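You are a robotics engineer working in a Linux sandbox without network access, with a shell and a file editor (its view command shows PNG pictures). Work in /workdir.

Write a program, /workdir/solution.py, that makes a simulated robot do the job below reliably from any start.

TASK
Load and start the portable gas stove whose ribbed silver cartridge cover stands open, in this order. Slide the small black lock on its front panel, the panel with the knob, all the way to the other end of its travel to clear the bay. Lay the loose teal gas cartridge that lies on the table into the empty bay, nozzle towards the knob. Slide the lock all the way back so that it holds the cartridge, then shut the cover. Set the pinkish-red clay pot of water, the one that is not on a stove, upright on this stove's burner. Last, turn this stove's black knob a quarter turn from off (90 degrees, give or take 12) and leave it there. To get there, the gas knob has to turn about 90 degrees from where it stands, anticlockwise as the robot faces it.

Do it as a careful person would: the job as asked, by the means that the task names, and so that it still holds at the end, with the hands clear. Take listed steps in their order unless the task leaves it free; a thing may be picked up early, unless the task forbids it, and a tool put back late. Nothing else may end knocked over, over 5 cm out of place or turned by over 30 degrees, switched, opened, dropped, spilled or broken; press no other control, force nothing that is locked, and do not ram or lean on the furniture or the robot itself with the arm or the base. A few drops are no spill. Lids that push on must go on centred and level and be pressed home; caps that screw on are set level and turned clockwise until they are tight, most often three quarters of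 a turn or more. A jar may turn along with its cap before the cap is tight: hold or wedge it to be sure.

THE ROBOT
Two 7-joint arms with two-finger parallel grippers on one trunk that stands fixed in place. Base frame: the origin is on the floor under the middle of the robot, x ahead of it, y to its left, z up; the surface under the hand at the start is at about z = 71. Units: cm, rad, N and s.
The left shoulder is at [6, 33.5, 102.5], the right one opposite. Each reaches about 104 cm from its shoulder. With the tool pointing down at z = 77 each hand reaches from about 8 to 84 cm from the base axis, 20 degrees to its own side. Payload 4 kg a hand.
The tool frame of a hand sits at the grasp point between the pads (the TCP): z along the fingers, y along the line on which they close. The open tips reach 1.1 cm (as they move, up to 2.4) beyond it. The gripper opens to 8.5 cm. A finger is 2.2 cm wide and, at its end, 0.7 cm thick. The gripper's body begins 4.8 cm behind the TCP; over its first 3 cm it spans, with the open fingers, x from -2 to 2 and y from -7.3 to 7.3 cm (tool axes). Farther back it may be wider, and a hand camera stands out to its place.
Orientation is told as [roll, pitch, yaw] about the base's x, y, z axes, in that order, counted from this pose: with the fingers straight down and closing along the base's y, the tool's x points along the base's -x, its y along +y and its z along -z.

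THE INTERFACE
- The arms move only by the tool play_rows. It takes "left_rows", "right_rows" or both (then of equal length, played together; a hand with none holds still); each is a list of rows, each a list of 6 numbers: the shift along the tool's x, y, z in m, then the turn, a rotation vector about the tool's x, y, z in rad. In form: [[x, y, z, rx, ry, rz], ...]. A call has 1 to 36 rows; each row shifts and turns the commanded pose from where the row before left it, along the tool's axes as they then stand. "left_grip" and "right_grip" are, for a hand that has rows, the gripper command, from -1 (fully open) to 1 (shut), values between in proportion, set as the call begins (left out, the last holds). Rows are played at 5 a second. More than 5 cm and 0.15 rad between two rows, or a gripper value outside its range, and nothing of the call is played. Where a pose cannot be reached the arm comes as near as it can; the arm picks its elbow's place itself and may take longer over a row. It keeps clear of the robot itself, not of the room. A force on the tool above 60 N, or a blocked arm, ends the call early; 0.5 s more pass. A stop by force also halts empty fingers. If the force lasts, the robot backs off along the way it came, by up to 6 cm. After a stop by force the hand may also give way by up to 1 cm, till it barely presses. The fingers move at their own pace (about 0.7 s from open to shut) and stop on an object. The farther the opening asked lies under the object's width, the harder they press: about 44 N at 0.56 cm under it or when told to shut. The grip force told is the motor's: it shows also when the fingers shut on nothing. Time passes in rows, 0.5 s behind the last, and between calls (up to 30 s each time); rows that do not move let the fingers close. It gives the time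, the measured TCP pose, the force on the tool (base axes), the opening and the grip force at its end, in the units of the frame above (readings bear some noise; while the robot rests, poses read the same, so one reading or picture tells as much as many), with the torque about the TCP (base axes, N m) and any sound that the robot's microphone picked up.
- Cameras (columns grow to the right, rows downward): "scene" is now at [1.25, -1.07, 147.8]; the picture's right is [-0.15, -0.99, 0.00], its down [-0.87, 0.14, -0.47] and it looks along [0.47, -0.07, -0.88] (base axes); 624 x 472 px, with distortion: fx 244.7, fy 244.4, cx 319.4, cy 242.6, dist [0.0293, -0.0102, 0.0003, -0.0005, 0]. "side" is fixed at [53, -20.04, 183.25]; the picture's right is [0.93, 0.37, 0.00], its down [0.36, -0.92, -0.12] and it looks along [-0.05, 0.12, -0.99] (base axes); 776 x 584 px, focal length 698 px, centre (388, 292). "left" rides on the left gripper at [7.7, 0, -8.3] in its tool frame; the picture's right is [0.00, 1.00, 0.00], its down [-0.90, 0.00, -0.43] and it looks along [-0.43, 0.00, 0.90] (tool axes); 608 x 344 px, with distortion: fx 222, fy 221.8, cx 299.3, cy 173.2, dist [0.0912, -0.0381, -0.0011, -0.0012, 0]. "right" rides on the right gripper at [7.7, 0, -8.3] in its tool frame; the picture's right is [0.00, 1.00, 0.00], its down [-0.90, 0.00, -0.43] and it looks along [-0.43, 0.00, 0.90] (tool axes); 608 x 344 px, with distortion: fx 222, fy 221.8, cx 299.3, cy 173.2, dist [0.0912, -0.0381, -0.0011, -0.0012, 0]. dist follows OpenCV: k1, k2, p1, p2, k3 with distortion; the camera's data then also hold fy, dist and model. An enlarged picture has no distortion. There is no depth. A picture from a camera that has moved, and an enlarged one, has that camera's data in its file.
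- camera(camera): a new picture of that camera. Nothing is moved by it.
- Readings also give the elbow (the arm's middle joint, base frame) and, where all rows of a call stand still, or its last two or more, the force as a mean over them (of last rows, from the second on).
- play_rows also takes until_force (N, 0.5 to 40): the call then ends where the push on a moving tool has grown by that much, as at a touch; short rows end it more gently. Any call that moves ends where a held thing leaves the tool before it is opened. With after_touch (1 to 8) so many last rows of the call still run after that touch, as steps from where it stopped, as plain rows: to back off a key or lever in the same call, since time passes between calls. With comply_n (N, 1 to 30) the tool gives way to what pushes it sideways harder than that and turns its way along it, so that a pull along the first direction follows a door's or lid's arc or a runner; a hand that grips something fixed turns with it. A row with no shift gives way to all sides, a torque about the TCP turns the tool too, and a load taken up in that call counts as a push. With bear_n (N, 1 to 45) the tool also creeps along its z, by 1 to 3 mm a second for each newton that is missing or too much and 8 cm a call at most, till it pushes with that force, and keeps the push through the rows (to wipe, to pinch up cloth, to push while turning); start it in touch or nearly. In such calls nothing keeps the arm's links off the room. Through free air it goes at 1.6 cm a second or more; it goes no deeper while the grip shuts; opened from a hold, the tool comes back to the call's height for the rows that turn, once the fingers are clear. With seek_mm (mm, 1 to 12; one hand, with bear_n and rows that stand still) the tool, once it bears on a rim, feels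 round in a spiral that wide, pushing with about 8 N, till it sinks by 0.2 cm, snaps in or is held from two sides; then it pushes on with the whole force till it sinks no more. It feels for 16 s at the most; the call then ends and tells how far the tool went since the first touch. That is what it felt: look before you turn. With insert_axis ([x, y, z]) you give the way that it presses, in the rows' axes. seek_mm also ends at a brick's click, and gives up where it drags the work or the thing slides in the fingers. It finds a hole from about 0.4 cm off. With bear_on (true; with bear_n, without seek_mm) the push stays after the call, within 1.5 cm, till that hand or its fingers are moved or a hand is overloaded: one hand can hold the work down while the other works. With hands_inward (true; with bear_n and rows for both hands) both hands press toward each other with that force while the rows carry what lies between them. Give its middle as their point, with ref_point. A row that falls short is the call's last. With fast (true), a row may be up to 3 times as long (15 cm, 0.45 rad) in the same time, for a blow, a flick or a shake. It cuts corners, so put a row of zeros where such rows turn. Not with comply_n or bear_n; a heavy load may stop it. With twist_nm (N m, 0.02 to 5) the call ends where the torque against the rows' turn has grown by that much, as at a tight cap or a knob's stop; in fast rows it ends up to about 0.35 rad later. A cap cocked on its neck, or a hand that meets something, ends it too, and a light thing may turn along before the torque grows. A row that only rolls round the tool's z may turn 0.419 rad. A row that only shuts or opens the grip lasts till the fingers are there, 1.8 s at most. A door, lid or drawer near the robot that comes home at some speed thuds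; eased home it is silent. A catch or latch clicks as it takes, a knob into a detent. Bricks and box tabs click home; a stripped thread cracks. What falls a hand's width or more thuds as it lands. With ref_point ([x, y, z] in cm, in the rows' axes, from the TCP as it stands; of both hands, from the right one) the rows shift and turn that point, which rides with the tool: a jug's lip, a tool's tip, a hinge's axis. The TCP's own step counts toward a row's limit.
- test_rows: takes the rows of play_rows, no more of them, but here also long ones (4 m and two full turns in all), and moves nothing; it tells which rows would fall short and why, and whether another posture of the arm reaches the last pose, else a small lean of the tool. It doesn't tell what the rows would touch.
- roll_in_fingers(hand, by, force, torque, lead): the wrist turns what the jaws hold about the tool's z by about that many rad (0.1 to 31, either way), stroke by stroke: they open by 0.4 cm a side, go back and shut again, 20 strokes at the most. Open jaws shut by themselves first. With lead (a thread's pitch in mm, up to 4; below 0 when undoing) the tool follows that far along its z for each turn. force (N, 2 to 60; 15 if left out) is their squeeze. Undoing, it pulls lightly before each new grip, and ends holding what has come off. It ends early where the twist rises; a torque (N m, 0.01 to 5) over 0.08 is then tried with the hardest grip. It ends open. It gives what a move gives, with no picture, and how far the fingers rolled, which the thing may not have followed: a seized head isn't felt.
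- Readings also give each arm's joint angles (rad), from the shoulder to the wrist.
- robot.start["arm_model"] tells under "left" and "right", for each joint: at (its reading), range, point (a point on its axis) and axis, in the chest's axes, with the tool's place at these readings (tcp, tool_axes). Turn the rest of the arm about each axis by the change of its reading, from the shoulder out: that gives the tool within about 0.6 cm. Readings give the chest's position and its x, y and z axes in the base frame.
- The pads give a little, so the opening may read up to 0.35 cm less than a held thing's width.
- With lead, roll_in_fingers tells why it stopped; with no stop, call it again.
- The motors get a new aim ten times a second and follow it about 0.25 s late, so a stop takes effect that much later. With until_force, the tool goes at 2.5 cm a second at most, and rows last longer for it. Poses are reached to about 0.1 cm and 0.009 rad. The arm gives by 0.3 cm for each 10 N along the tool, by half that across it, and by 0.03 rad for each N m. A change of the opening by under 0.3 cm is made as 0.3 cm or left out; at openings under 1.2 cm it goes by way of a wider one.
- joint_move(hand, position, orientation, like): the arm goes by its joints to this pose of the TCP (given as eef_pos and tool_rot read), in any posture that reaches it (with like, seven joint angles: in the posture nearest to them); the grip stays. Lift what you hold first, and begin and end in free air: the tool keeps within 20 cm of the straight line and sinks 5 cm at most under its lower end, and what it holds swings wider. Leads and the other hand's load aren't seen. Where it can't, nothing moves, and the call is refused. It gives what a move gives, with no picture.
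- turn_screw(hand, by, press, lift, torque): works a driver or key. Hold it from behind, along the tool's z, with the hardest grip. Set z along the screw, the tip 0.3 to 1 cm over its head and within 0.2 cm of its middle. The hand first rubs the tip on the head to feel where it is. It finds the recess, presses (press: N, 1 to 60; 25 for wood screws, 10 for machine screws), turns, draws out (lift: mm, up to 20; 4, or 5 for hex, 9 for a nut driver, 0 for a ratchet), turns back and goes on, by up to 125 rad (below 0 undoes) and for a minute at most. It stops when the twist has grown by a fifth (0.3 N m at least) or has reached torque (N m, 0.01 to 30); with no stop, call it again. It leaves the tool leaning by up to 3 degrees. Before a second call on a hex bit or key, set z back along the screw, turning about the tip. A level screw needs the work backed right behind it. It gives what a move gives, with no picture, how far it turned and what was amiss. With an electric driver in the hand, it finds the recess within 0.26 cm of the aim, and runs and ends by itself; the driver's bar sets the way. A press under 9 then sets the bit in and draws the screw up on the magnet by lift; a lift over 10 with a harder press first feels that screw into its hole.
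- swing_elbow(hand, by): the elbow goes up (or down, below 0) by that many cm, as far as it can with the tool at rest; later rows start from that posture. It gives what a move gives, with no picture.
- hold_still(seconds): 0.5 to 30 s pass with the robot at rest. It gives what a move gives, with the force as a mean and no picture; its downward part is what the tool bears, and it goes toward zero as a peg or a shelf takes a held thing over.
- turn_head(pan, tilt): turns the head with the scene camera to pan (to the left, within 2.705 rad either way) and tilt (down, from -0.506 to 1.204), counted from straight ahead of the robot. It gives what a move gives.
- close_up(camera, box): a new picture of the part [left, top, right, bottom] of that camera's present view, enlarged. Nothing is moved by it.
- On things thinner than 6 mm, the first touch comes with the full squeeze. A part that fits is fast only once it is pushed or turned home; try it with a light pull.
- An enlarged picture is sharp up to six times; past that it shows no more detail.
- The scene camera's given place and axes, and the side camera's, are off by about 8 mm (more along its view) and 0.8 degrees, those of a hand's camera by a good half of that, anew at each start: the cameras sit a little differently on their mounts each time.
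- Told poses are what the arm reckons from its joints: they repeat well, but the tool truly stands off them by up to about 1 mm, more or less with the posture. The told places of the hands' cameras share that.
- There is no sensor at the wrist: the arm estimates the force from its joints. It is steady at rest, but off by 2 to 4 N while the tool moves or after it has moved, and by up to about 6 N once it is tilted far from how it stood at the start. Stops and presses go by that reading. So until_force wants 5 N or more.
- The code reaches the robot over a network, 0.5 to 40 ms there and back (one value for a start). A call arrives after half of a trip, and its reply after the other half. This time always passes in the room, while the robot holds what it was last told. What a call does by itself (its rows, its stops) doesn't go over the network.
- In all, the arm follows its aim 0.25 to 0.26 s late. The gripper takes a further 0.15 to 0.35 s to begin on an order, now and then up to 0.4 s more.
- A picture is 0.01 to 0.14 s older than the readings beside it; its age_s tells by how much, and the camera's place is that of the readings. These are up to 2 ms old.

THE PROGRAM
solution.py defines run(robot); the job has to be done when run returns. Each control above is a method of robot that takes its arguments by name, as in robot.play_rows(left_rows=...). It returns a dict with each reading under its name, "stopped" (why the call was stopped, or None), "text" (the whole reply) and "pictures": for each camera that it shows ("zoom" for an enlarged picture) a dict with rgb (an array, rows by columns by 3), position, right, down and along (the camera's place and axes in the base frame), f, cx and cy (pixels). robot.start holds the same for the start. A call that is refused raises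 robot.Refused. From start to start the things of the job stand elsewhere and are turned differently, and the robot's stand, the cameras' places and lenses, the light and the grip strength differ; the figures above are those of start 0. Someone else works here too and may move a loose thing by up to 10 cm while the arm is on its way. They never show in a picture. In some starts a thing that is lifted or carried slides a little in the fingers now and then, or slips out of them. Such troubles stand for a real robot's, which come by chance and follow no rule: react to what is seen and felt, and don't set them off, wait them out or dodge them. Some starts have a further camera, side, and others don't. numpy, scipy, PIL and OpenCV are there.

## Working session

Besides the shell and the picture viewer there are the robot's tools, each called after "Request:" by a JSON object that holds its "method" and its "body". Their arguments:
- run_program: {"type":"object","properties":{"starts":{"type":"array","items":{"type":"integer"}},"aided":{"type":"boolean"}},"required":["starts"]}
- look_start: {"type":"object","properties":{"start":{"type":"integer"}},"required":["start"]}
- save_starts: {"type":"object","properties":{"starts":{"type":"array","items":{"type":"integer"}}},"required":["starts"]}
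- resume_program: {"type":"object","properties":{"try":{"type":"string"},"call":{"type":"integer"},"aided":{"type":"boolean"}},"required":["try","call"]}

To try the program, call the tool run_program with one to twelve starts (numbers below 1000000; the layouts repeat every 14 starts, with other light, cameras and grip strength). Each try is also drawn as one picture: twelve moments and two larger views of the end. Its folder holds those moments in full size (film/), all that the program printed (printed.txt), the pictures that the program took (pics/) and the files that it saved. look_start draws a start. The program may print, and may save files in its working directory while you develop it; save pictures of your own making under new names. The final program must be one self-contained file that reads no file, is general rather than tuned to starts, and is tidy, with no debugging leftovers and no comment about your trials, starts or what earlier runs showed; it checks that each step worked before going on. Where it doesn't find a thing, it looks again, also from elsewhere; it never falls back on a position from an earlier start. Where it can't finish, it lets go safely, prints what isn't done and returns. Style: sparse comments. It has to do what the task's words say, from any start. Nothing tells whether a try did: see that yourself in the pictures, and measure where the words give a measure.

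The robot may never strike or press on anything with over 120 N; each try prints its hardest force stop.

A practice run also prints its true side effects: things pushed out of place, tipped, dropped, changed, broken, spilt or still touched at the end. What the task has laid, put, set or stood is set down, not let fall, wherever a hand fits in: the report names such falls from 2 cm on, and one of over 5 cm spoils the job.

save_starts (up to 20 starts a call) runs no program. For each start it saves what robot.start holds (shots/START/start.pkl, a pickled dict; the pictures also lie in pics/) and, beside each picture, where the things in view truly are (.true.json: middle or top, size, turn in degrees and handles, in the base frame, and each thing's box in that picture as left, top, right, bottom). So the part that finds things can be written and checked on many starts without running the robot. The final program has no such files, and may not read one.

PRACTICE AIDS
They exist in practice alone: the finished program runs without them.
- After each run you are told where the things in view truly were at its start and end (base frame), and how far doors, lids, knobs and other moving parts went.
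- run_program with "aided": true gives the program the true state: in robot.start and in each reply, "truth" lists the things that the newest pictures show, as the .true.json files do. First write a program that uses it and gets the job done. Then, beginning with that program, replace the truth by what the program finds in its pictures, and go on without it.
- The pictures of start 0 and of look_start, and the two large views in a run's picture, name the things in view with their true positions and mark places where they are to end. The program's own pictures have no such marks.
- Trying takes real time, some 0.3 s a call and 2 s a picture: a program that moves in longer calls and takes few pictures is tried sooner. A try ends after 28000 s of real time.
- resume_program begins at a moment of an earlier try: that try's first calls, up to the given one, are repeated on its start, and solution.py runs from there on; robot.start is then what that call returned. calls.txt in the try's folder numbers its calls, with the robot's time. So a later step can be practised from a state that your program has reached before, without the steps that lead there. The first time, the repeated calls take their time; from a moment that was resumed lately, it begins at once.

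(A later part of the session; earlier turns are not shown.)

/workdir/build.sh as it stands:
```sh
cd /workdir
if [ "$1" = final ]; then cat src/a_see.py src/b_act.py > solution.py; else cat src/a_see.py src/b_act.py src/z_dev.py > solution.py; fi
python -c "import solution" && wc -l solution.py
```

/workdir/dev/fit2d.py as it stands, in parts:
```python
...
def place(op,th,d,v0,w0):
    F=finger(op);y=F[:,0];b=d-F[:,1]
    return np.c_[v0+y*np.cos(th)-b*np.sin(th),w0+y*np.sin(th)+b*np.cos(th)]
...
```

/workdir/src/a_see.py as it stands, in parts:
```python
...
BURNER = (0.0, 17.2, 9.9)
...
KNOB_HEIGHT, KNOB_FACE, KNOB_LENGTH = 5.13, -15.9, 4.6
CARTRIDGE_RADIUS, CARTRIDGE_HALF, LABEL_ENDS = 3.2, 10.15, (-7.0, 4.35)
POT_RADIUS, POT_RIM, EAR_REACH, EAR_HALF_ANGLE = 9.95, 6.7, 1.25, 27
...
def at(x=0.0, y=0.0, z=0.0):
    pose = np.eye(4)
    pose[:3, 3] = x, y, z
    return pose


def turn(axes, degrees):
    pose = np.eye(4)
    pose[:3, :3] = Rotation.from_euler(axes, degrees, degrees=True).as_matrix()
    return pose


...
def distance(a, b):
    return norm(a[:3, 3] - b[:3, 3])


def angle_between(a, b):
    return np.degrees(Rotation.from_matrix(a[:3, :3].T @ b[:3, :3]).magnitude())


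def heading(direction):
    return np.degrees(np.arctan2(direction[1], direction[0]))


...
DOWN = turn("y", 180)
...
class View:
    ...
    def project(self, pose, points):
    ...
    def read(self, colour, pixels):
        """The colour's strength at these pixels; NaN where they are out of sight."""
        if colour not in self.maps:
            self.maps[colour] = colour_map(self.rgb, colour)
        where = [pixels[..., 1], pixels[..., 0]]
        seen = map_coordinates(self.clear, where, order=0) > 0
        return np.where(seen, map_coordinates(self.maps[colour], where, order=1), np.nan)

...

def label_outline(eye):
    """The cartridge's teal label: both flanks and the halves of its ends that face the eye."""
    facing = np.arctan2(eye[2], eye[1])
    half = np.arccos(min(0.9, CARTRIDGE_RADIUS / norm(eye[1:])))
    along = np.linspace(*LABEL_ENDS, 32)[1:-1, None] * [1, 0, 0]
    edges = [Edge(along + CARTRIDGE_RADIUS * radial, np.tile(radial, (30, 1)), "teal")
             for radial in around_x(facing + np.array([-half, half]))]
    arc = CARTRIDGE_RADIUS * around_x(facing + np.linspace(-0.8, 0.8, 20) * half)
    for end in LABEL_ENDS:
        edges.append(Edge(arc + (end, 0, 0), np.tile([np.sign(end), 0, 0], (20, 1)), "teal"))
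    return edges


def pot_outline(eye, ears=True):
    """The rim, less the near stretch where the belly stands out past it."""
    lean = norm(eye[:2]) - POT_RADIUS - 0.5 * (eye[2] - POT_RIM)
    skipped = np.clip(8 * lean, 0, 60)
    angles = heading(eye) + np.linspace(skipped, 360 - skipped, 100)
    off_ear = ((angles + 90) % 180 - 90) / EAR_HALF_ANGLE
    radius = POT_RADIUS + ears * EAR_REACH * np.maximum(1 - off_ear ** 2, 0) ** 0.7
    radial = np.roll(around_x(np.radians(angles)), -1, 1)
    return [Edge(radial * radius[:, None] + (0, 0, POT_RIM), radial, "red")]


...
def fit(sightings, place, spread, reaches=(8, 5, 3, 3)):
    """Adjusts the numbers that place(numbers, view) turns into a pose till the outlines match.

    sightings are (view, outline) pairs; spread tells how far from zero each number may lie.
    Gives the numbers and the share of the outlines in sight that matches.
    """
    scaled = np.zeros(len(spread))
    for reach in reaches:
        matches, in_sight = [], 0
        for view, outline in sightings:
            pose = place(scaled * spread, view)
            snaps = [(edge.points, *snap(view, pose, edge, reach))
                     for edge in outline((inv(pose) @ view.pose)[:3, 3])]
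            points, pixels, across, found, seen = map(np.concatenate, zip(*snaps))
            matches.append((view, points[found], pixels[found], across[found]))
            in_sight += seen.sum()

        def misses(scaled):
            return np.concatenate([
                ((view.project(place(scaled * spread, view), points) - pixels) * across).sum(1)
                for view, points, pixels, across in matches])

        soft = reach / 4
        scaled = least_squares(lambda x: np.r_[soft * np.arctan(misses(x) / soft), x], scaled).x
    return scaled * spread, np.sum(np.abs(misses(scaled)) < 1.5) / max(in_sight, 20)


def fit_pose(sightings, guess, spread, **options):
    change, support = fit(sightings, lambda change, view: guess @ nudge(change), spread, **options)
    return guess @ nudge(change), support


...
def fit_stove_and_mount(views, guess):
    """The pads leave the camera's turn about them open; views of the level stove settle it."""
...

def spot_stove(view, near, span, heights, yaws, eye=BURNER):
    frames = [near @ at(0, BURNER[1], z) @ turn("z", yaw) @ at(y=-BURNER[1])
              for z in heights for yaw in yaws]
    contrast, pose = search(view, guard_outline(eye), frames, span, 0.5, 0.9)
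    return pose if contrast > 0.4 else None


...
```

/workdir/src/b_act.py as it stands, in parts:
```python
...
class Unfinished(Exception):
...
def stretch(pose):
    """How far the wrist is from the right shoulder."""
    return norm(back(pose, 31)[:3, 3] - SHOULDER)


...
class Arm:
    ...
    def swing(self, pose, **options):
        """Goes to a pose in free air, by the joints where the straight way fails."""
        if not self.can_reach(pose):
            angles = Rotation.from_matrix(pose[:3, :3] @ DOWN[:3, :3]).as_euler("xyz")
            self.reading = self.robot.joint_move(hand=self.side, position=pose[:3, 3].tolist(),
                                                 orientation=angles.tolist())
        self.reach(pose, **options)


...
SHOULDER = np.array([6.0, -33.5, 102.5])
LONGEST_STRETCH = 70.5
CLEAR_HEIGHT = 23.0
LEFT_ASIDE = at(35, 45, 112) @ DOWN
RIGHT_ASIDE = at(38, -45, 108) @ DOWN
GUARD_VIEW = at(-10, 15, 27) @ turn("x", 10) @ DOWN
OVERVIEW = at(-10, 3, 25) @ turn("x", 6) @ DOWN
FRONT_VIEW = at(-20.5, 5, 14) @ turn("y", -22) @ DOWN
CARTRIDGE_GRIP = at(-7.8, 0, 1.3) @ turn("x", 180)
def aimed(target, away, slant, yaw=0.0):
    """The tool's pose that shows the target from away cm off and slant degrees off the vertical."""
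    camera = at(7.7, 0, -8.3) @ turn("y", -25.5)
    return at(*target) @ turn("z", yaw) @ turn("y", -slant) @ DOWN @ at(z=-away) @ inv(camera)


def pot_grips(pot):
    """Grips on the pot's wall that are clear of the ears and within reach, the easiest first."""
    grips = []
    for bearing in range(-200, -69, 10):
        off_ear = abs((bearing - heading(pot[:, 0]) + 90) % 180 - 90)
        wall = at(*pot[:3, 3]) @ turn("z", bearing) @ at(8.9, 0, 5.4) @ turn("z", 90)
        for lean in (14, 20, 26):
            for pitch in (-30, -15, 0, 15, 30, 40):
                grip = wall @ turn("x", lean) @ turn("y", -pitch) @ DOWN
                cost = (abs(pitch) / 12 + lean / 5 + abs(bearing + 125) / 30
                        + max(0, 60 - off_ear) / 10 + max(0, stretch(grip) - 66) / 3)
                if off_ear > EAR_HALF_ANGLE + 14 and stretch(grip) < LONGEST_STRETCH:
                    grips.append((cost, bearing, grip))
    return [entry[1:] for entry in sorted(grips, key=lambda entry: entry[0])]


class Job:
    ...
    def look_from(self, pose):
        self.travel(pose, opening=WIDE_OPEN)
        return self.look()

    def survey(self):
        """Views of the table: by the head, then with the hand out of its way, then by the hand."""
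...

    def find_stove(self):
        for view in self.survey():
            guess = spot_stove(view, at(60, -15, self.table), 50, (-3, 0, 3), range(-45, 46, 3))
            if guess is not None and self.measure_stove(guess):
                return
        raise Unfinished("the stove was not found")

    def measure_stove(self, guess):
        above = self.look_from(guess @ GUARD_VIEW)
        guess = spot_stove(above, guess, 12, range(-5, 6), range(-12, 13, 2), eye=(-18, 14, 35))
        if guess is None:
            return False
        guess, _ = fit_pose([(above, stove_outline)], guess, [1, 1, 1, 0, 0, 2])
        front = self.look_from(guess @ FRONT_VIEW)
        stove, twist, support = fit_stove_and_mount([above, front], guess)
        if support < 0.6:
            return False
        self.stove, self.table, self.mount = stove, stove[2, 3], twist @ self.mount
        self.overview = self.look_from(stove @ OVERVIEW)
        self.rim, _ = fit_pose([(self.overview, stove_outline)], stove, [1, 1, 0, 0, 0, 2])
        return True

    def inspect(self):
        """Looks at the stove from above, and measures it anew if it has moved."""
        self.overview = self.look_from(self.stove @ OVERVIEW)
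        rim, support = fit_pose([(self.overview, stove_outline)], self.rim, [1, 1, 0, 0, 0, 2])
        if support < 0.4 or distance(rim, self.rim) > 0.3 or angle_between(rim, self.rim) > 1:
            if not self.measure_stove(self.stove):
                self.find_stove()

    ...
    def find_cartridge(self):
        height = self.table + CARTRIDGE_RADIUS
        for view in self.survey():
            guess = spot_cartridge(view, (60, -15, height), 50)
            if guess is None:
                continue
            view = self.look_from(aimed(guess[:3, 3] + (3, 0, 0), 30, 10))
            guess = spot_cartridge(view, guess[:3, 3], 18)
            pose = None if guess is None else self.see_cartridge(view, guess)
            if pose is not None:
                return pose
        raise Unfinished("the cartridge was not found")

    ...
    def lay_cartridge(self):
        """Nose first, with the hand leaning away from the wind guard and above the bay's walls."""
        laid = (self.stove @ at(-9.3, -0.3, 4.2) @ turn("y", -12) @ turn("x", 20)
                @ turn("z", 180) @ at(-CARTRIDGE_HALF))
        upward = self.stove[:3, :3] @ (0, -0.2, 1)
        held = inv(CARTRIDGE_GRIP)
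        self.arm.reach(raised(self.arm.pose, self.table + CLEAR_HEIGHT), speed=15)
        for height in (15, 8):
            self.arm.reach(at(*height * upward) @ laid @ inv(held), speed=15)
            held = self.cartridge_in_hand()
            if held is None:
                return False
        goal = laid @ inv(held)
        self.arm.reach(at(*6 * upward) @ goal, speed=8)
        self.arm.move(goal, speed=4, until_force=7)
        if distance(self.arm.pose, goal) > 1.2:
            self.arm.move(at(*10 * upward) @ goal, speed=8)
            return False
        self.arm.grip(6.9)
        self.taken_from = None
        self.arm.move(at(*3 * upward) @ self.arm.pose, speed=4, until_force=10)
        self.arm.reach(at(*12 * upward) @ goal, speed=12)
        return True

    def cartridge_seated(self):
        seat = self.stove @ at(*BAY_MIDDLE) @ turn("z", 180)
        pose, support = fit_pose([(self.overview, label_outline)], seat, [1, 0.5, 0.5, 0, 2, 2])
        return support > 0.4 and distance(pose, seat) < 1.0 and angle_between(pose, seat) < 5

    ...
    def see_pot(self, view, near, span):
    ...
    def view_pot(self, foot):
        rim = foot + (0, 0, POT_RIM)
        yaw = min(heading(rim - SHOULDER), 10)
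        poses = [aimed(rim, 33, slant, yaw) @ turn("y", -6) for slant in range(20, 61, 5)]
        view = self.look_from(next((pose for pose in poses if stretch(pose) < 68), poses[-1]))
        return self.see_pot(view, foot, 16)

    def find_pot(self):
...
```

```bash
cd /workdir; Q=1 X='camera\|fit\|search\|==' ./lg 014_start1 1 34 | sed 's/{[^}]*}//' | cut -c1-150; Q=1 X='camera\|fit\|search\|==' ./lg 014_start1 70 100 | sed 's/{[^}]*}//' | cut -c1-190;  echo; Q=1 ./lg 014_start0 96 200 | sed "s/'until_force'/uf/; s/'right_grip': \(-\?[0-9.]\{3,4\}\)[0-9]*/g \1/"
```

```text
  3.6 #2   turn_head 
  7.1 #4   rows 14  [38.04, -45.0, 107.97] F [0.0, -0.5, -1.0] w 8.51 q [-1.4, 0.4, -1.5, 1.6, 0.4, 1.5, 3.1] 
  7.8 #5   rows 1  [38.04, -44.98, 107.97] F [-0.2, -0.5, -0.9] w 8.51 q [-1.4, 0.4, -1.5, 1.6, 0.4, 1.5, 3.1] 
  9.6 #7   rows 1  [38.04, -44.98, 107.97] F [-0.1, -0.3, -1.0] w 2.17 q [-1.4, 0.4, -1.5, 1.6, 0.4, 1.5, 3.1] 
  9.6 #8 mount_by_pads ([-0.31 -0.03 0.13 | -0.0 0.0 0.0] 1.00)
 17.4 #11   rows 27  [34.37, 25.12, 97.77] F [0.1, -1.3, -1.0] w 8.51 q [0.7, 0.9, -0.9, 0.9, 0.6, 1.4, 1.8] 
 19.7 #14   rows 6  [28.14, 14.69, 94.0] F [-0.2, -0.4, -1.2] w 8.51 q [0.9, 0.6, -0.8, 1.6, 0.9, 1.2, 1.3] 
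 21.4 #15   rows 6  [28.14, 14.62, 81.88] F [0.3, -1.0, 0.2] w 8.51 q [1.0, 0.8, -0.6, 1.7, 1.1, 1.0, 1.1] 
 23.2 #17   rows 6  [28.11, 14.63, 94.08] F [0.2, -1.0, -1.1] w 8.51 q [0.9, 0.6, -0.7, 1.6, 0.9, 1.2, 1.3] 
 30.4 #19   rows 24  [37.98, -45.0, 107.92] F [-0.3, -0.3, -0.6] w 8.51 q [1.6, -0.5, 1.4, 1.7, 0.5, 1.5, 3.0] 
 31.8 #20   turn_head 
 31.8 #22   TEST right hand would fall short: row 1 (row 1: joint 1 at its end (1 is at the shoulder); short by 24.7 cm and 0.07 rad; another posture 
 36.7 #23   joint_move 
 37.6 #24   rows 2  [35.19, 25.29, 98.0] F [-0.5, -0.4, -0.4] w 8.51 q [1.1, 0.8, 0.2, 0.9, -0.2, 1.3, 2.2] 
 40.1 #27   rows 7  [29.05, 15.23, 94.07] F [0.2, 0.7, -1.2] w 8.51 q [1.6, 0.5, 0.4, 1.6, 0.2, 0.9, 1.8] 
 41.8 #28   rows 6  [29.0, 15.14, 81.05] F [-0.2, -1.6, -0.6] w 8.51 q [1.6, 0.8, 0.4, 1.7, 0.2, 0.6, 1.7] 
 78.8 #61   rows 6  [36.45, 25.11, 94.98] F [0.5, -1.8, -0.3] w 8.51 q [1.0, 0.8, -0.2, 1.0, 0.0, 1.2, 2.2] 
 81.3 #64   rows 7  [32.53, 17.67, 94.08] F [0.0, -1.4, -0.9] w 8.51 q [1.3, 0.6, 0.0, 1.4, 0.4, 1.0, 1.7] 
 83.0 #65   rows 7  [32.7, 17.83, 84.79] F [-1.4, -1.4, 3.6] w 8.59 q [1.3, 0.8, 0.1, 1.5, 0.4, 0.8, 1.6] stopped in row 6 (right hand): the force on the tool passed its limit at 66 N (the r
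 84.5 #66   rows 5  [32.76, 17.68, 93.93] F [0.5, -1.1, -0.8] w 8.51 q [1.3, 0.6, 0.0, 1.4, 0.4, 1.0, 1.7] 
 91.0 #67   rows 25  [37.91, -45.0, 108.17] F [-0.2, -0.5, -1.8] w 8.51 q [1.6, -0.5, 1.4, 1.7, 0.5, 1.5, 3.0] 

 96.6 #69 == slide_lock None
 99.1 #71   rows 9 {g 1.0} [52.22, -9.44, 94.12] F [0.8, 0.9, -1.6] w 0.0 q [-0.6, 1.0, -1.3, 1.6, 0.4, 0.9, 2.6] 
100.8 #72   rows 6  [52.05, -9.49, 80.75] F [2.9, 2.0, -2.4] w 0.0 q [-0.5, 1.2, -1.1, 1.7, 0.6, 0.6, 2.7] 
107.0 #73   rows 22 {uf: 12} [51.12, 2.85, 83.54] F [1.3, 0.7, -0.7] w 0.0 q [-0.1, 1.0, -1.0, 1.6, 0.5, 0.7, 2.3]  heard: thud
108.8 #74   rows 6 {uf: 6} [50.97, 4.36, 82.33] F [0.2, 1.1, 1.1] w 0.0 q [0.0, 1.0, -0.9, 1.5, 0.6, 0.7, 2.3] 
110.5 #75   rows 6  [50.95, 4.22, 94.11] F [-0.6, 0.2, -2.3] w 0.0 q [-0.0, 0.9, -1.0, 1.4, 0.4, 1.0, 2.3] 
112.3 #77   rows 6 {g -1.0} [39.87, 6.17, 96.03] F [1.8, 0.0, -0.9] w 8.52 q [0.3, 0.7, -0.9, 1.4, 0.5, 1.2, 2.0] 
112.3 #78   camera right cover=-0.0
112.3 #78 fit_pose ([49.82 3.90 71.04 | 0.0 0.0 4.7] 1.00)
112.3 #78 == inspect None
112.3 #78 cover_angle 1.44
112.3 #78 == shut_cover None
112.3 #79   camera scene
112.3 #79 search (0.84 [80.80 -15.60 71.04 | 0.0 0.0 0.0])
116.0 #81   rows 15 {g -1.0} [70.95, -17.34, 97.78] F [1.8, 0.6, 0.3] w 8.52 q [-0.1, 0.9, -0.8, 1.0, 0.7, 1.2, 2.7] 
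116.0 #82   camera right
116.0 #82 see_pot [81.32 -16.66 71.12 | 0.0 0.0 5.3]
116.0 #82 == view_pot [81.32 -16.66 71.12 | 0.0 0.0 5.3]
116.0 #82 == find_pot [81.32 -16.66 71.12 | 0.0 0.0 5.3]
119.1 #84   rows 10 {g 0.06} [75.94, -25.99, 84.33] F [0.4, 1.4, -0.2] w 4.03 q [-0.2, 1.1, -0.7, 0.8, 0.5, 1.2, 2.4] 
119.1 #85   camera right
119.1 #85 fit_pose ([81.34 -16.38 71.32 | 0.0 0.0 8.8] 0.65)
119.1 #85 == pot_still_there True
123.4 #86   rows 12 {uf: 8} [76.93, -24.31, 76.46] F [0.1, 0.7, -0.5] w 4.03 q [-0.2, 1.3, -0.7, 0.8, 0.5, 1.1, 2.4] 
123.4 #87   camera right
123.4 #87 fit_pose ([81.44 -16.57 71.17 | 0.0 0.0 6.4] 0.59)
123.4 #87 == pot_still_there True
125.0 #88   rows 1 {g 1.0} [76.92, -24.28, 76.46] F [0.2, 1.1, -0.5] w 0.84 q [-0.2, 1.3, -0.7, 0.8, 0.5, 1.1, 2.4] 
127.0 #89   rows 7  [76.78, -24.5, 78.46] F [0.7, 1.3, -8.2] w 0.84 q [-0.2, 1.2, -0.7, 0.8, 0.5, 1.1, 2.3] 
130.1 #90   rows 13  [73.9, -24.4, 92.85] F [0.5, 0.8, -8.4] w 0.84 q [-0.2, 1.0, -0.8, 0.8, 0.5, 1.3, 2.3] 
137.2 #91   rows 29  [44.13, 13.54, 92.92] F [0.2, 0.6, -7.7] w 0.72 q [0.5, 0.7, -0.7, 1.4, 0.5, 1.0, 1.4] 
139.1 #92   rows 7  [43.97, 13.46, 88.33] F [-0.5, 1.5, -7.5] w 0.72 q [0.5, 0.8, -0.6, 1.5, 0.6, 0.8, 1.3] 
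141.4 #93   rows 10 {uf: 11} [44.07, 13.52, 86.89] F [-0.5, 1.6, -1.6] w 0.67 q [0.5, 0.8, -0.6, 1.5, 0.6, 0.8, 1.3] stopped in row 9 (right hand): the force on the tool changed b
144.4 #94   rows 1 {g 0.06} [43.89, 13.47, 86.74] F [1.1, 0.8, 2.7] w 3.96 q [0.5, 0.8, -0.6, 1.5, 0.6, 0.8, 1.3] 
146.5 #95   rows 8  [43.09, 11.83, 94.56] F [1.6, -0.2, -1.4] w 3.96 q [0.5, 0.7, -0.7, 1.4, 0.5, 1.0, 1.4] 
146.5 #95 == carry_pot None
148.9 #97   rows 9 {g -1.0} [39.71, 6.2, 96.0] F [0.6, 0.9, -0.3] w 8.52 q [0.3, 0.7, -0.9, 1.4, 0.5, 1.2, 2.0] 
148.9 #98   camera right pot=([49.2, 21.1, 84.4], 179.0, 0)
148.9 #98 fit_pose ([49.97 4.01 71.04 | 0.0 0.0 5.0] 0.60)
148.9 #98 == inspect None
151.1 #100   rows 8 {g -1.0} [38.66, 19.44, 107.75] F [-0.3, 0.0, 0.4] w 8.52 q [0.8, 0.7, -0.8, 0.9, 0.7, 1.6, 1.9] 
151.1 #101   camera right
151.1 #101 see_pot [48.77 21.36 80.99 | 0.0 0.0 3.9]
151.1 #101 == view_pot [48.77 21.36 80.99 | 0.0 0.0 3.9]
151.1 #101 == set_pot None
154.3 #103   rows 10 {g -1.0} [29.45, 4.35, 94.02] F [-0.3, 0.2, 0.9] w 8.52 q [0.7, 0.4, -0.7, 1.9, 0.8, 1.0, 1.4] 
155.8 #104   rows 5  [29.38, 4.33, 84.99] F [1.4, 0.4, 1.5] w 8.52 q [0.8, 0.6, -0.6, 2.0, 1.1, 0.8, 1.1] 
155.8 #105   camera right
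155.8 #105 fit_pose ([50.05 4.10 70.98 | 0.0 0.0 5.0] 1.00)
155.8 #105 knob_angle 2.00
155.8 #105 == read_knob 2.00
157.4 #106   rows 5  [29.39, 4.29, 94.12] F [2.4, 0.2, -0.4] w 8.52 q [0.7, 0.4, -0.7, 1.9, 0.8, 1.0, 1.3] 
158.6 #108   rows 3 {g 1.0} [32.91, -0.15, 94.05] F [0.0, 1.0, -1.0] w 0.0 q [0.4, 0.4, -0.8, 2.0, 0.6, 0.8, 1.7] 
160.1 #109   rows 5  [32.67, -0.16, 84.95] F [1.1, 0.3, 1.1] w 0.0 q [0.5, 0.5, -0.6, 2.1, 0.9, 0.6, 1.4] 
163.0 #110   rows 8 {uf: 8} [34.14, 0.4, 80.26] F [1.7, 0.6, -0.5] w 0.0 q [0.6, 0.6, -0.5, 2.1, 1.1, 0.5, 1.2] 
165.7 #111   rows 11  [33.78, 3.5, 79.32] F [1.0, 0.5, 3.2] w 0.0 q [0.7, 0.7, -0.5, 2.0, 1.1, 0.5, 1.2] 
167.5 #112   rows 6  [33.53, 1.52, 80.7] F [0.8, 2.3, 0.5] w 0.0 q [0.7, 0.6, -0.4, 2.2, 1.3, 0.2, 1.0] 
167.5 #112 == push_knob None
169.0 #113   rows 1 {g -0.36} [33.51, 1.52, 80.69] F [0.8, 2.3, 0.6] w 5.83 q [0.7, 0.6, -0.4, 2.2, 1.3, 0.2, 1.0] 
169.0 #114   camera right knob=75.0
169.0 #114 knob_angle 76.93
171.6 #115   rows 7 {uf: 10} [34.53, 2.57, 76.99] F [-0.1, 0.5, -0.1] w 5.83 q [0.7, 0.7, -0.2, 2.2, 1.7, 0.2, 0.6] 
173.4 #116   rows 1 {g 1.0} [34.53, 2.6, 77.01] F [0.1, 0.3, 0.1] w 4.61 q [0.8, 0.7, -0.2, 2.2, 1.7, 0.2, 0.6] 
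176.5 #117   rows 13  [34.48, 2.77, 77.05] F [-1.2, 2.8, 0.4] w 4.61 q [0.8, 0.7, -0.4, 2.0, 1.1, 0.6, 1.2] 
177.6 #118   rows 1 {g -0.36} [34.51, 2.67, 77.02] F [-0.3, 0.6, 0.2] w 5.83 q [0.8, 0.7, -0.4, 2.0, 1.1, 0.6, 1.2] 
179.6 #119   rows 7  [32.97, 2.55, 82.79] F [0.7, 1.1, -0.4] w 5.83 q [0.7, 0.6, -0.5, 2.0, 0.9, 0.7, 1.4] 
179.6 #119 == twist_knob None
181.3 #120   rows 6  [32.83, 2.58, 94.07] F [1.3, -0.1, 0.6] w 5.83 q [0.6, 0.4, -0.7, 1.8, 0.6, 1.0, 1.7] 
182.4 #122   rows 3 {g -1.0} [29.57, 4.27, 94.05] F [1.4, -1.1, 0.6] w 8.52 q [0.8, 0.4, -0.7, 1.9, 0.8, 1.0, 1.4] 
184.0 #123   rows 5  [29.43, 4.32, 84.95] F [1.4, -1.0, 1.6] w 8.52 q [0.9, 0.6, -0.5, 2.0, 1.0, 0.8, 1.1] 
184.0 #124   camera right lock=4.2 knob=88.2 guard=([48.7, 21.2, 80.9], -85.0, 0)
184.0 #124 fit_pose ([50.10 4.07 70.93 | 0.0 0.0 4.9] 1.00)
184.0 #124 knob_angle 90.67
184.0 #124 == read_knob 90.67
185.6 #125   rows 5  [29.39, 4.29, 94.09] F [0.4, 1.7, -1.4] w 8.52 q [0.8, 0.4, -0.7, 1.9, 0.8, 1.0, 1.4] 
187.5 #127   rows 7 {g -1.0} [31.47, 19.76, 96.67] F [0.8, 0.1, 0.9] w 8.52 q [1.0, 0.7, -0.6, 1.3, 0.8, 1.3, 1.5] 
187.5 #128   camera right
187.5 #128 flame_seen 183
187.5 #128 == burning True
187.5 #128 == light None
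188.5 #129   rows 2  [31.48, 19.73, 96.7] F [0.8, 0.2, 0.9] w 8.52 q [1.0, 0.7, -0.6, 1.3, 0.8, 1.3, 1.5] 
195.3 #130   rows 25 {g -1.0} [37.75, -45.01, 108.17] F [-0.5, -0.3, -0.2] w 8.52 q [1.6, -0.5, 1.4, 1.7, 0.5, 1.5, 3.0] 
195.3 #130 == stand_clear None
```

```bash
cd /workdir; python - <<'E'
p='src/a_see.py'; s=open(p).read()
s=s.replace('''    Gives the numbers and the share of the outlines in sight that matches.
    """
    scaled = np.zeros(len(spread))
    for reach in reaches:
        matches, in_sight = [], 0
''','''    Gives the numbers and the share of the outline in sight that matches in the worst view.
    """
    def misses(scaled):
        return [((view.project(place(scaled * spread, view), points) - pixels) * across).sum(1)
                for view, points, pixels, across in matches]

    def costs(scaled):
        return np.r_[reach / 4 * np.arctan(np.concatenate(misses(scaled)) * 4 / reach), scaled]

    scaled = np.zeros(len(spread))
    for reach in reaches:
        matches, in_sight = [], []
''')
a=s.index("            in_sight += seen.sum()"); b=s.index("def fit_pose")
s=s[:a]+'''            in_sight.append(max(seen.sum(), 20))
        scaled = least_squares(costs, scaled).x
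    matching = [np.sum(np.abs(miss) < 1.5) for miss in misses(scaled)]
    return scaled * spread, min(np.divide(matching, in_sight))


'''+s[b:]
s=s.replace('''def spot_stove(view, near, span, heights, yaws, eye=BURNER):
    frames = [near @ at(0, BURNER[1], z) @ turn("z", yaw) @ at(y=-BURNER[1])
              for z in heights for yaw in yaws]
''','''def spot_stove(view, near, span, yaws, eye=BURNER):
    frames = [near @ at(y=BURNER[1]) @ turn("z", yaw) @ at(y=-BURNER[1]) for yaw in yaws]
''')
s=s.replace("CARTRIDGE_RADIUS, CARTRIDGE_HALF, LABEL_ENDS = 3.2, 10.15, (-7.0, 4.35)","CARTRIDGE_RADIUS, CARTRIDGE_HALF = 3.2, 10.15\nLABEL_RADIUS, LABEL_ENDS = 3.29, (-7.0, 4.35)")
a=s.index("def label_outline"); b=s.index("def pot_outline")
s=s[:a]+s[a:b].replace("CARTRIDGE_RADIUS","LABEL_RADIUS")+s[b:]
open(p,'w').write(s)
p='src/b_act.py'; s=open(p).read()
a=s.index("    def find_stove"); b=s.index("    def inspect")
s=s[:a]+'''    def find_stove(self):
        for view in self.survey():
            guess = spot_stove(view, at(60, -15, self.table), 50, range(-45, 46, 3))
            if guess is not None and self.measure_stove(guess):
                return
        raise Unfinished("the stove was not found")

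    def measure_stove(self, rough):
        views = [self.look_from(rough @ pose) for pose in (GUARD_VIEW, HIGH_FRONT_VIEW)]
        eye = (inv(rough) @ views[0].pose)[:3, 3]
        for height in sorted(range(-8, 9), key=abs):
            guess = spot_stove(views[0], rough @ at(z=height), 12, range(-12, 13, 2), eye)
            if guess is None:
                continue
            guess, support = fit_pose([(view, stove_outline) for view in views], guess, [1, 1, 1, 0, 0, 2])
            if support > 0.5:
                break
        else:
            return False
        views.append(self.look_from(guess @ FRONT_VIEW))
        stove, twist, support = fit_stove_and_mount(views, guess)
        if support < 0.5:
            return False
        self.stove, self.table, self.mount = stove, stove[2, 3], twist @ self.mount
        self.overview = self.look_from(stove @ OVERVIEW)
        self.rim, _ = fit_pose([(self.overview, stove_outline)], stove, [1, 1, 0, 0, 0, 2])
        return True

'''+s[b:]
s=s.replace("RIGHT_ASIDE = at(38, -45, 108) @ DOWN","RIGHT_ASIDE = at(50, -36, 103) @ DOWN")
s=s.replace('''FRONT_VIEW = at(-20.5''','''HIGH_FRONT_VIEW = at(-20, 8, 24) @ turn("y", -12) @ DOWN
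FRONT_VIEW = at(-20.5''')
s=s.replace('''def pot_grips(pot):''','''def viewpoint(target, away):
    """The steepest view of the target that the arm reaches."""
    yaw = min(heading(target - SHOULDER), 10)
    poses = [aimed(target, away, slant, yaw) for slant in range(15, 61, 5)]
    return next((pose for pose in poses if stretch(pose) < 68), poses[-1])


def pot_grips(pot):''')
s=s.replace('''        rim = foot + (0, 0, POT_RIM)
        yaw = min(heading(rim - SHOULDER), 10)
        poses = [aimed(rim, 33, slant, yaw) @ turn("y", -6) for slant in range(20, 61, 5)]
        view = self.look_from(next((pose for pose in poses if stretch(pose) < 68), poses[-1]))
        return self.see_pot(view, foot, 16)
''','''        return self.see_pot(self.look_from(viewpoint(foot + (4, 0, POT_RIM), 35)), foot, 16)
''')
s=s.replace("aimed(guess[:3, 3] + (3, 0, 0), 30, 10)","viewpoint(guess[:3, 3] + (3, 0, 0), 31)")
s=s.replace('''                                                 orientation=angles.tolist())''','''                                                 orientation=angles.tolist(), like=ELBOW_UP)''')
s=s.replace("LONGEST_STRETCH = 70.5","ELBOW_UP = [0.0, 0.8, -0.8, 1.3, 0.6, 1.2, 2.2]\nLONGEST_STRETCH = 70.5")
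s=s.replace('''seat, [1, 0.5, 0.5, 0, 2, 2])
        return support > 0.4 and distance(pose, seat) < 1.0 and angle_between(pose, seat) < 5''','''seat, [1, 0.5, 0, 0, 0, 2])
        return support > 0.4 and distance(pose, seat) < 1.0 and angle_between(pose, seat) < 5''')
s=s.replace("at(-9.3, -0.3, 4.2)","at(-9.1, -0.3, 4.2)")
open(p,'w').write(s)
E
sh build.sh
```

```text
987 solution.py
```

Request:
{"method": "run_program", "body": {"starts": [1,3,4,5], "aided": true}}

```text
start 1: the program ran to its end; ended at 281 s after 213 calls; force stops 0; side effects: none; picture: runs/015_start1/film.png
truly, at the start (base frame, cm): cartridge lock middle [38.9, 11.1, 78.2], slid to 4.2 (shut 0.0, open 4.2); gas cartridge middle [47.8, -12.0, 74.2], turned -90.0 degrees; first stove cartridge bay top [46.1, 9.2, 72.9], turned -86.0 degrees; cartridge cover middle [46.8, 0.8, 77.3], turned to 100.0 degrees (shut 0.0, open 100.0); clay pot middle [84.1, -15.3, 74.5], turned 48.0 degrees; first stove burner top [43.7, 26.2, 80.9], turned -86.0 degrees; gas knob middle [31.0, 7.9, 76.1], turned to 0.0 degrees (shut 0.0, open 100.0); wind guard middle [43.7, 26.2, 80.9], turned -86.0 degrees; gas stove middle [44.0, 21.4, 76.0], turned -86.0 degrees; folded hand towel middle [41.1, 48.1, 72.2], its own corners [[31.7, 53.3, 71.3], [31.6, 52.5, 71.9], [30.7, 51.6, 72.4], [32.3, 53.3, 73.0]], 27% lying open
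truly, at the end (base frame, cm): cartridge lock middle [38.9, 11.0, 78.2], slid to 4.2 (shut 0.0, open 4.2); gas cartridge middle [46.0, 9.4, 76.2], turned -86.0 degrees; first stove cartridge bay top [46.1, 9.2, 72.9], turned -85.0 degrees; cartridge cover middle [46.2, 7.7, 78.9], turned to -0.0 degrees (shut 0.0, open 100.0); clay pot middle [43.4, 26.8, 84.4], turned 91.0 degrees; first stove burner top [43.7, 26.2, 80.9], turned -85.0 degrees; gas knob middle [31.0, 7.9, 76.1], turned to 89.1 degrees (shut 0.0, open 100.0); wind guard middle [43.7, 26.2, 80.9], turned -85.0 degrees; wooden pestle middle [43.1, 72.2, 85.1], turned -100.0 degrees; folded hand towel middle [41.1, 48.1, 72.2], its own corners [[31.7, 53.3, 71.3], [31.6, 52.5, 71.9], [30.7, 51.6, 72.4], [32.3, 53.3, 73.0]], 27% lying open; gas stove middle [44.0, 21.4, 76.0], turned -85.0 degrees
truly, parts that move: cartridge lock slides from 0 (shut) to 42 (open) mm: 42 at the start, -0 to 42 on the way, 42 at the end; cartridge cover turns from 0 (shut) to 100 (open) degrees: 100 at the start, -0 to 100 on the way, -0 at the end; gas knob turns from 0 (shut) to 100 (open) degrees: 0 at the start, 0 to 91 on the way, 89.1 at the end
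Stopped: the stove is not lit with its knob at a quarter turn. Not done: turn the knob.

start 3: the program ran to its end; ended at 218 s after 153 calls; force stops 0; side effects: none; picture: runs/015_start3/film.png
truly, at the start (base frame, cm): cartridge lock middle [38.9, 11.1, 78.2], slid to 4.2 (shut 0.0, open 4.2); gas cartridge middle [47.8, -12.0, 74.2], turned -90.0 degrees; first stove cartridge bay top [46.1, 9.2, 72.9], turned -86.0 degrees; cartridge cover middle [46.8, 0.8, 77.3], turned to 100.0 degrees (shut 0.0, open 100.0); clay pot middle [80.1, -14.2, 74.5], turned -83.0 degrees; first stove burner top [43.7, 26.2, 80.9], turned -86.0 degrees; gas knob middle [31.0, 7.9, 76.1], turned to 0.0 degrees (shut 0.0, open 100.0); wind guard middle [43.7, 26.2, 80.9], turned -86.0 degrees; gas stove middle [44.0, 21.4, 76.0], turned -86.0 degrees; folded hand towel middle [41.1, 48.1, 72.2], its own corners [[31.7, 53.3, 71.3], [31.6, 52.5, 71.9], [30.7, 51.6, 72.4], [32.3, 53.3, 73.0]], 27% lying open
truly, at the end (base frame, cm): cartridge lock middle [38.9, 11.1, 78.2], slid to 4.2 (shut 0.0, open 4.2); gas cartridge middle [45.7, 9.7, 76.1], turned -86.0 degrees; first stove cartridge bay top [46.1, 9.2, 72.9], turned -86.0 degrees; cartridge cover middle [46.2, 7.7, 78.9], turned to -0.0 degrees (shut 0.0, open 100.0); clay pot middle [43.9, 25.9, 84.4], turned -86.0 degrees; first stove burner top [43.7, 26.2, 80.9], turned -86.0 degrees; gas knob middle [31.0, 7.9, 76.1], turned to 89.9 degrees (shut 0.0, open 100.0); wind guard middle [43.7, 26.2, 80.9], turned -86.0 degrees; folded hand towel middle [41.1, 48.1, 72.2], its own corners [[31.7, 53.3, 71.3], [31.6, 52.5, 71.9], [30.7, 51.6, 72.4], [32.3, 53.3, 73.0]], 27% lying open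; gas stove middle [44.0, 21.4, 76.0], turned -86.0 degrees
truly, parts that move: cartridge lock slides from 0 (shut) to 42 (open) mm: 42 at the start, -0 to 42 on the way, 42 at the end; cartridge cover turns from 0 (shut) to 100 (open) degrees: 100 at the start, -0 to 100 on the way, -0 at the end; gas knob turns from 0 (shut) to 100 (open) degrees: 0 at the start, 0 to 90 on the way, 89.9 at the end
Done.

start 4: the program ran to its end; ended at 216 s after 155 calls; force stops 0; side effects: none; picture: runs/015_start4/film.png
truly, at the start (base frame, cm): cartridge lock middle [43.9, 6.1, 78.2], slid to 4.2 (shut 0.0, open 4.2); gas cartridge middle [52.8, -17.0, 74.2], turned -90.0 degrees; first stove cartridge bay top [51.1, 4.2, 72.9], turned -86.0 degrees; cartridge cover middle [51.8, -4.2, 77.3], turned to 100.0 degrees (shut 0.0, open 100.0); clay pot middle [90.9, -0.3, 74.5], turned -78.0 degrees; first stove burner top [48.7, 21.2, 80.9], turned -86.0 degrees; gas knob middle [36.0, 2.9, 76.1], turned to 0.0 degrees (shut 0.0, open 100.0); wind guard middle [48.7, 21.2, 80.9], turned -86.0 degrees; gas stove middle [49.0, 16.4, 76.0], turned -86.0 degrees; folded hand towel middle [46.1, 43.1, 72.2], its own corners [[36.7, 48.3, 71.3], [36.6, 47.5, 71.9], [35.7, 46.6, 72.4], [37.3, 48.3, 73.0]], 27% lying open
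truly, at the end (base frame, cm): cartridge lock middle [43.9, 6.1, 78.2], slid to 4.2 (shut 0.0, open 4.2); gas cartridge middle [50.9, 4.2, 76.2], turned -86.0 degrees; first stove cartridge bay top [51.1, 4.2, 72.9], turned -86.0 degrees; cartridge cover middle [51.2, 2.7, 78.9], turned to -0.0 degrees (shut 0.0, open 100.0); clay pot middle [92.0, -0.8, 74.5], turned -84.0 degrees; first stove burner top [48.7, 21.2, 80.9], turned -86.0 degrees; gas knob middle [36.0, 2.9, 76.1], turned to 0.0 degrees (shut 0.0, open 100.0); wooden pestle middle [48.1, 67.2, 85.1], turned -100.0 degrees; folded hand towel middle [46.1, 43.1, 72.2], its own corners [[36.7, 48.3, 71.3], [36.6, 47.5, 71.9], [35.7, 46.6, 72.4], [37.3, 48.3, 73.0]], 27% lying open; wind guard middle [48.7, 21.2, 80.9], turned -86.0 degrees; wooden mortar middle [46.7, 70.4, 79.4], turned -50.0 degrees
truly, parts that move: cartridge lock slides from 0 (shut) to 42 (open) mm: 42 at the start, -0 to 42 on the way, 42 at the end; cartridge cover turns from 0 (shut) to 100 (open) degrees: 100 at the start, -0 to 100 on the way, -0 at the end; gas knob turns from 0 (shut) to 100 (open) degrees: 0 at the start, 0 to 0 on the way, 0 at the end
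Stopped: stopped in row 8 (right hand): the arm was blocked; the commanded pose is now the measured one. Not done: set the pot on the burner, turn the knob.

start 5: the program ran to its end; ended at 137 s after 100 calls; force stops 0; side effects: spilled 87 ml or g; something was spilt; clay pot was let fall 3 cm into its place; picture: runs/015_start5/film.png
truly, at the start (base frame, cm): cartridge lock middle [43.9, 1.1, 78.2], slid to 4.2 (shut 0.0, open 4.2); gas cartridge middle [52.8, -22.0, 74.2], turned -90.0 degrees; first stove cartridge bay top [51.1, -0.8, 72.9], turned -86.0 degrees; cartridge cover middle [51.8, -9.2, 77.3], turned to 100.0 degrees (shut 0.0, open 100.0); clay pot middle [89.8, -7.0, 74.5], turned -174.0 degrees; first stove burner top [48.7, 16.2, 80.9], turned -86.0 degrees; gas knob middle [36.0, -2.1, 76.1], turned to 0.0 degrees (shut 0.0, open 100.0); wind guard middle [48.7, 16.2, 80.9], turned -86.0 degrees; gas stove middle [49.0, 11.4, 76.0], turned -86.0 degrees; folded hand towel middle [46.1, 38.1, 72.2], its own corners [[36.7, 43.3, 71.3], [36.6, 42.5, 71.9], [35.7, 41.6, 72.4], [37.3, 43.3, 73.0]], 27% lying open
truly, at the end (base frame, cm): cartridge lock middle [43.9, 1.1, 78.2], slid to 4.2 (shut 0.0, open 4.2); gas cartridge middle [51.1, -0.4, 76.2], turned -86.0 degrees; first stove cartridge bay top [51.1, -0.8, 72.9], turned -86.0 degrees; cartridge cover middle [51.2, -2.3, 78.9], turned to -0.0 degrees (shut 0.0, open 100.0); clay pot middle [83.2, -15.6, 74.5], turned -144.0 degrees; first stove burner top [48.7, 16.2, 80.9], turned -86.0 degrees; gas knob middle [36.0, -2.1, 76.1], turned to -0.0 degrees (shut 0.0, open 100.0); wooden pestle middle [48.1, 62.2, 85.1], turned -100.0 degrees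; wooden mortar middle [46.7, 65.4, 79.4], turned -50.0 degrees; folded hand towel middle [46.1, 38.1, 72.2], its own corners [[36.7, 43.3, 71.3], [36.6, 42.5, 71.9], [35.7, 41.6, 72.4], [37.3, 43.3, 73.0]], 27% lying open; chopping board middle [48.1, 62.5, 72.9], turned -90.0 degrees; wind guard middle [48.7, 16.2, 80.9], turned -86.0 degrees
truly, parts that move: cartridge lock slides from 0 (shut) to 42 (open) mm: 42 at the start, -0 to 42 on the way, 42 at the end; cartridge cover turns from 0 (shut) to 100 (open) degrees: 100 at the start, -0 to 100 on the way, -0 at the end; gas knob turns from 0 (shut) to 100 (open) degrees: 0 at the start, 0 to 0 on the way, -0 at the end
Stopped: stopped in row 12 (right hand): the held thing left the tool; the commanded pose is now the measured one. Not done: set the pot on the burner, turn the knob.
```

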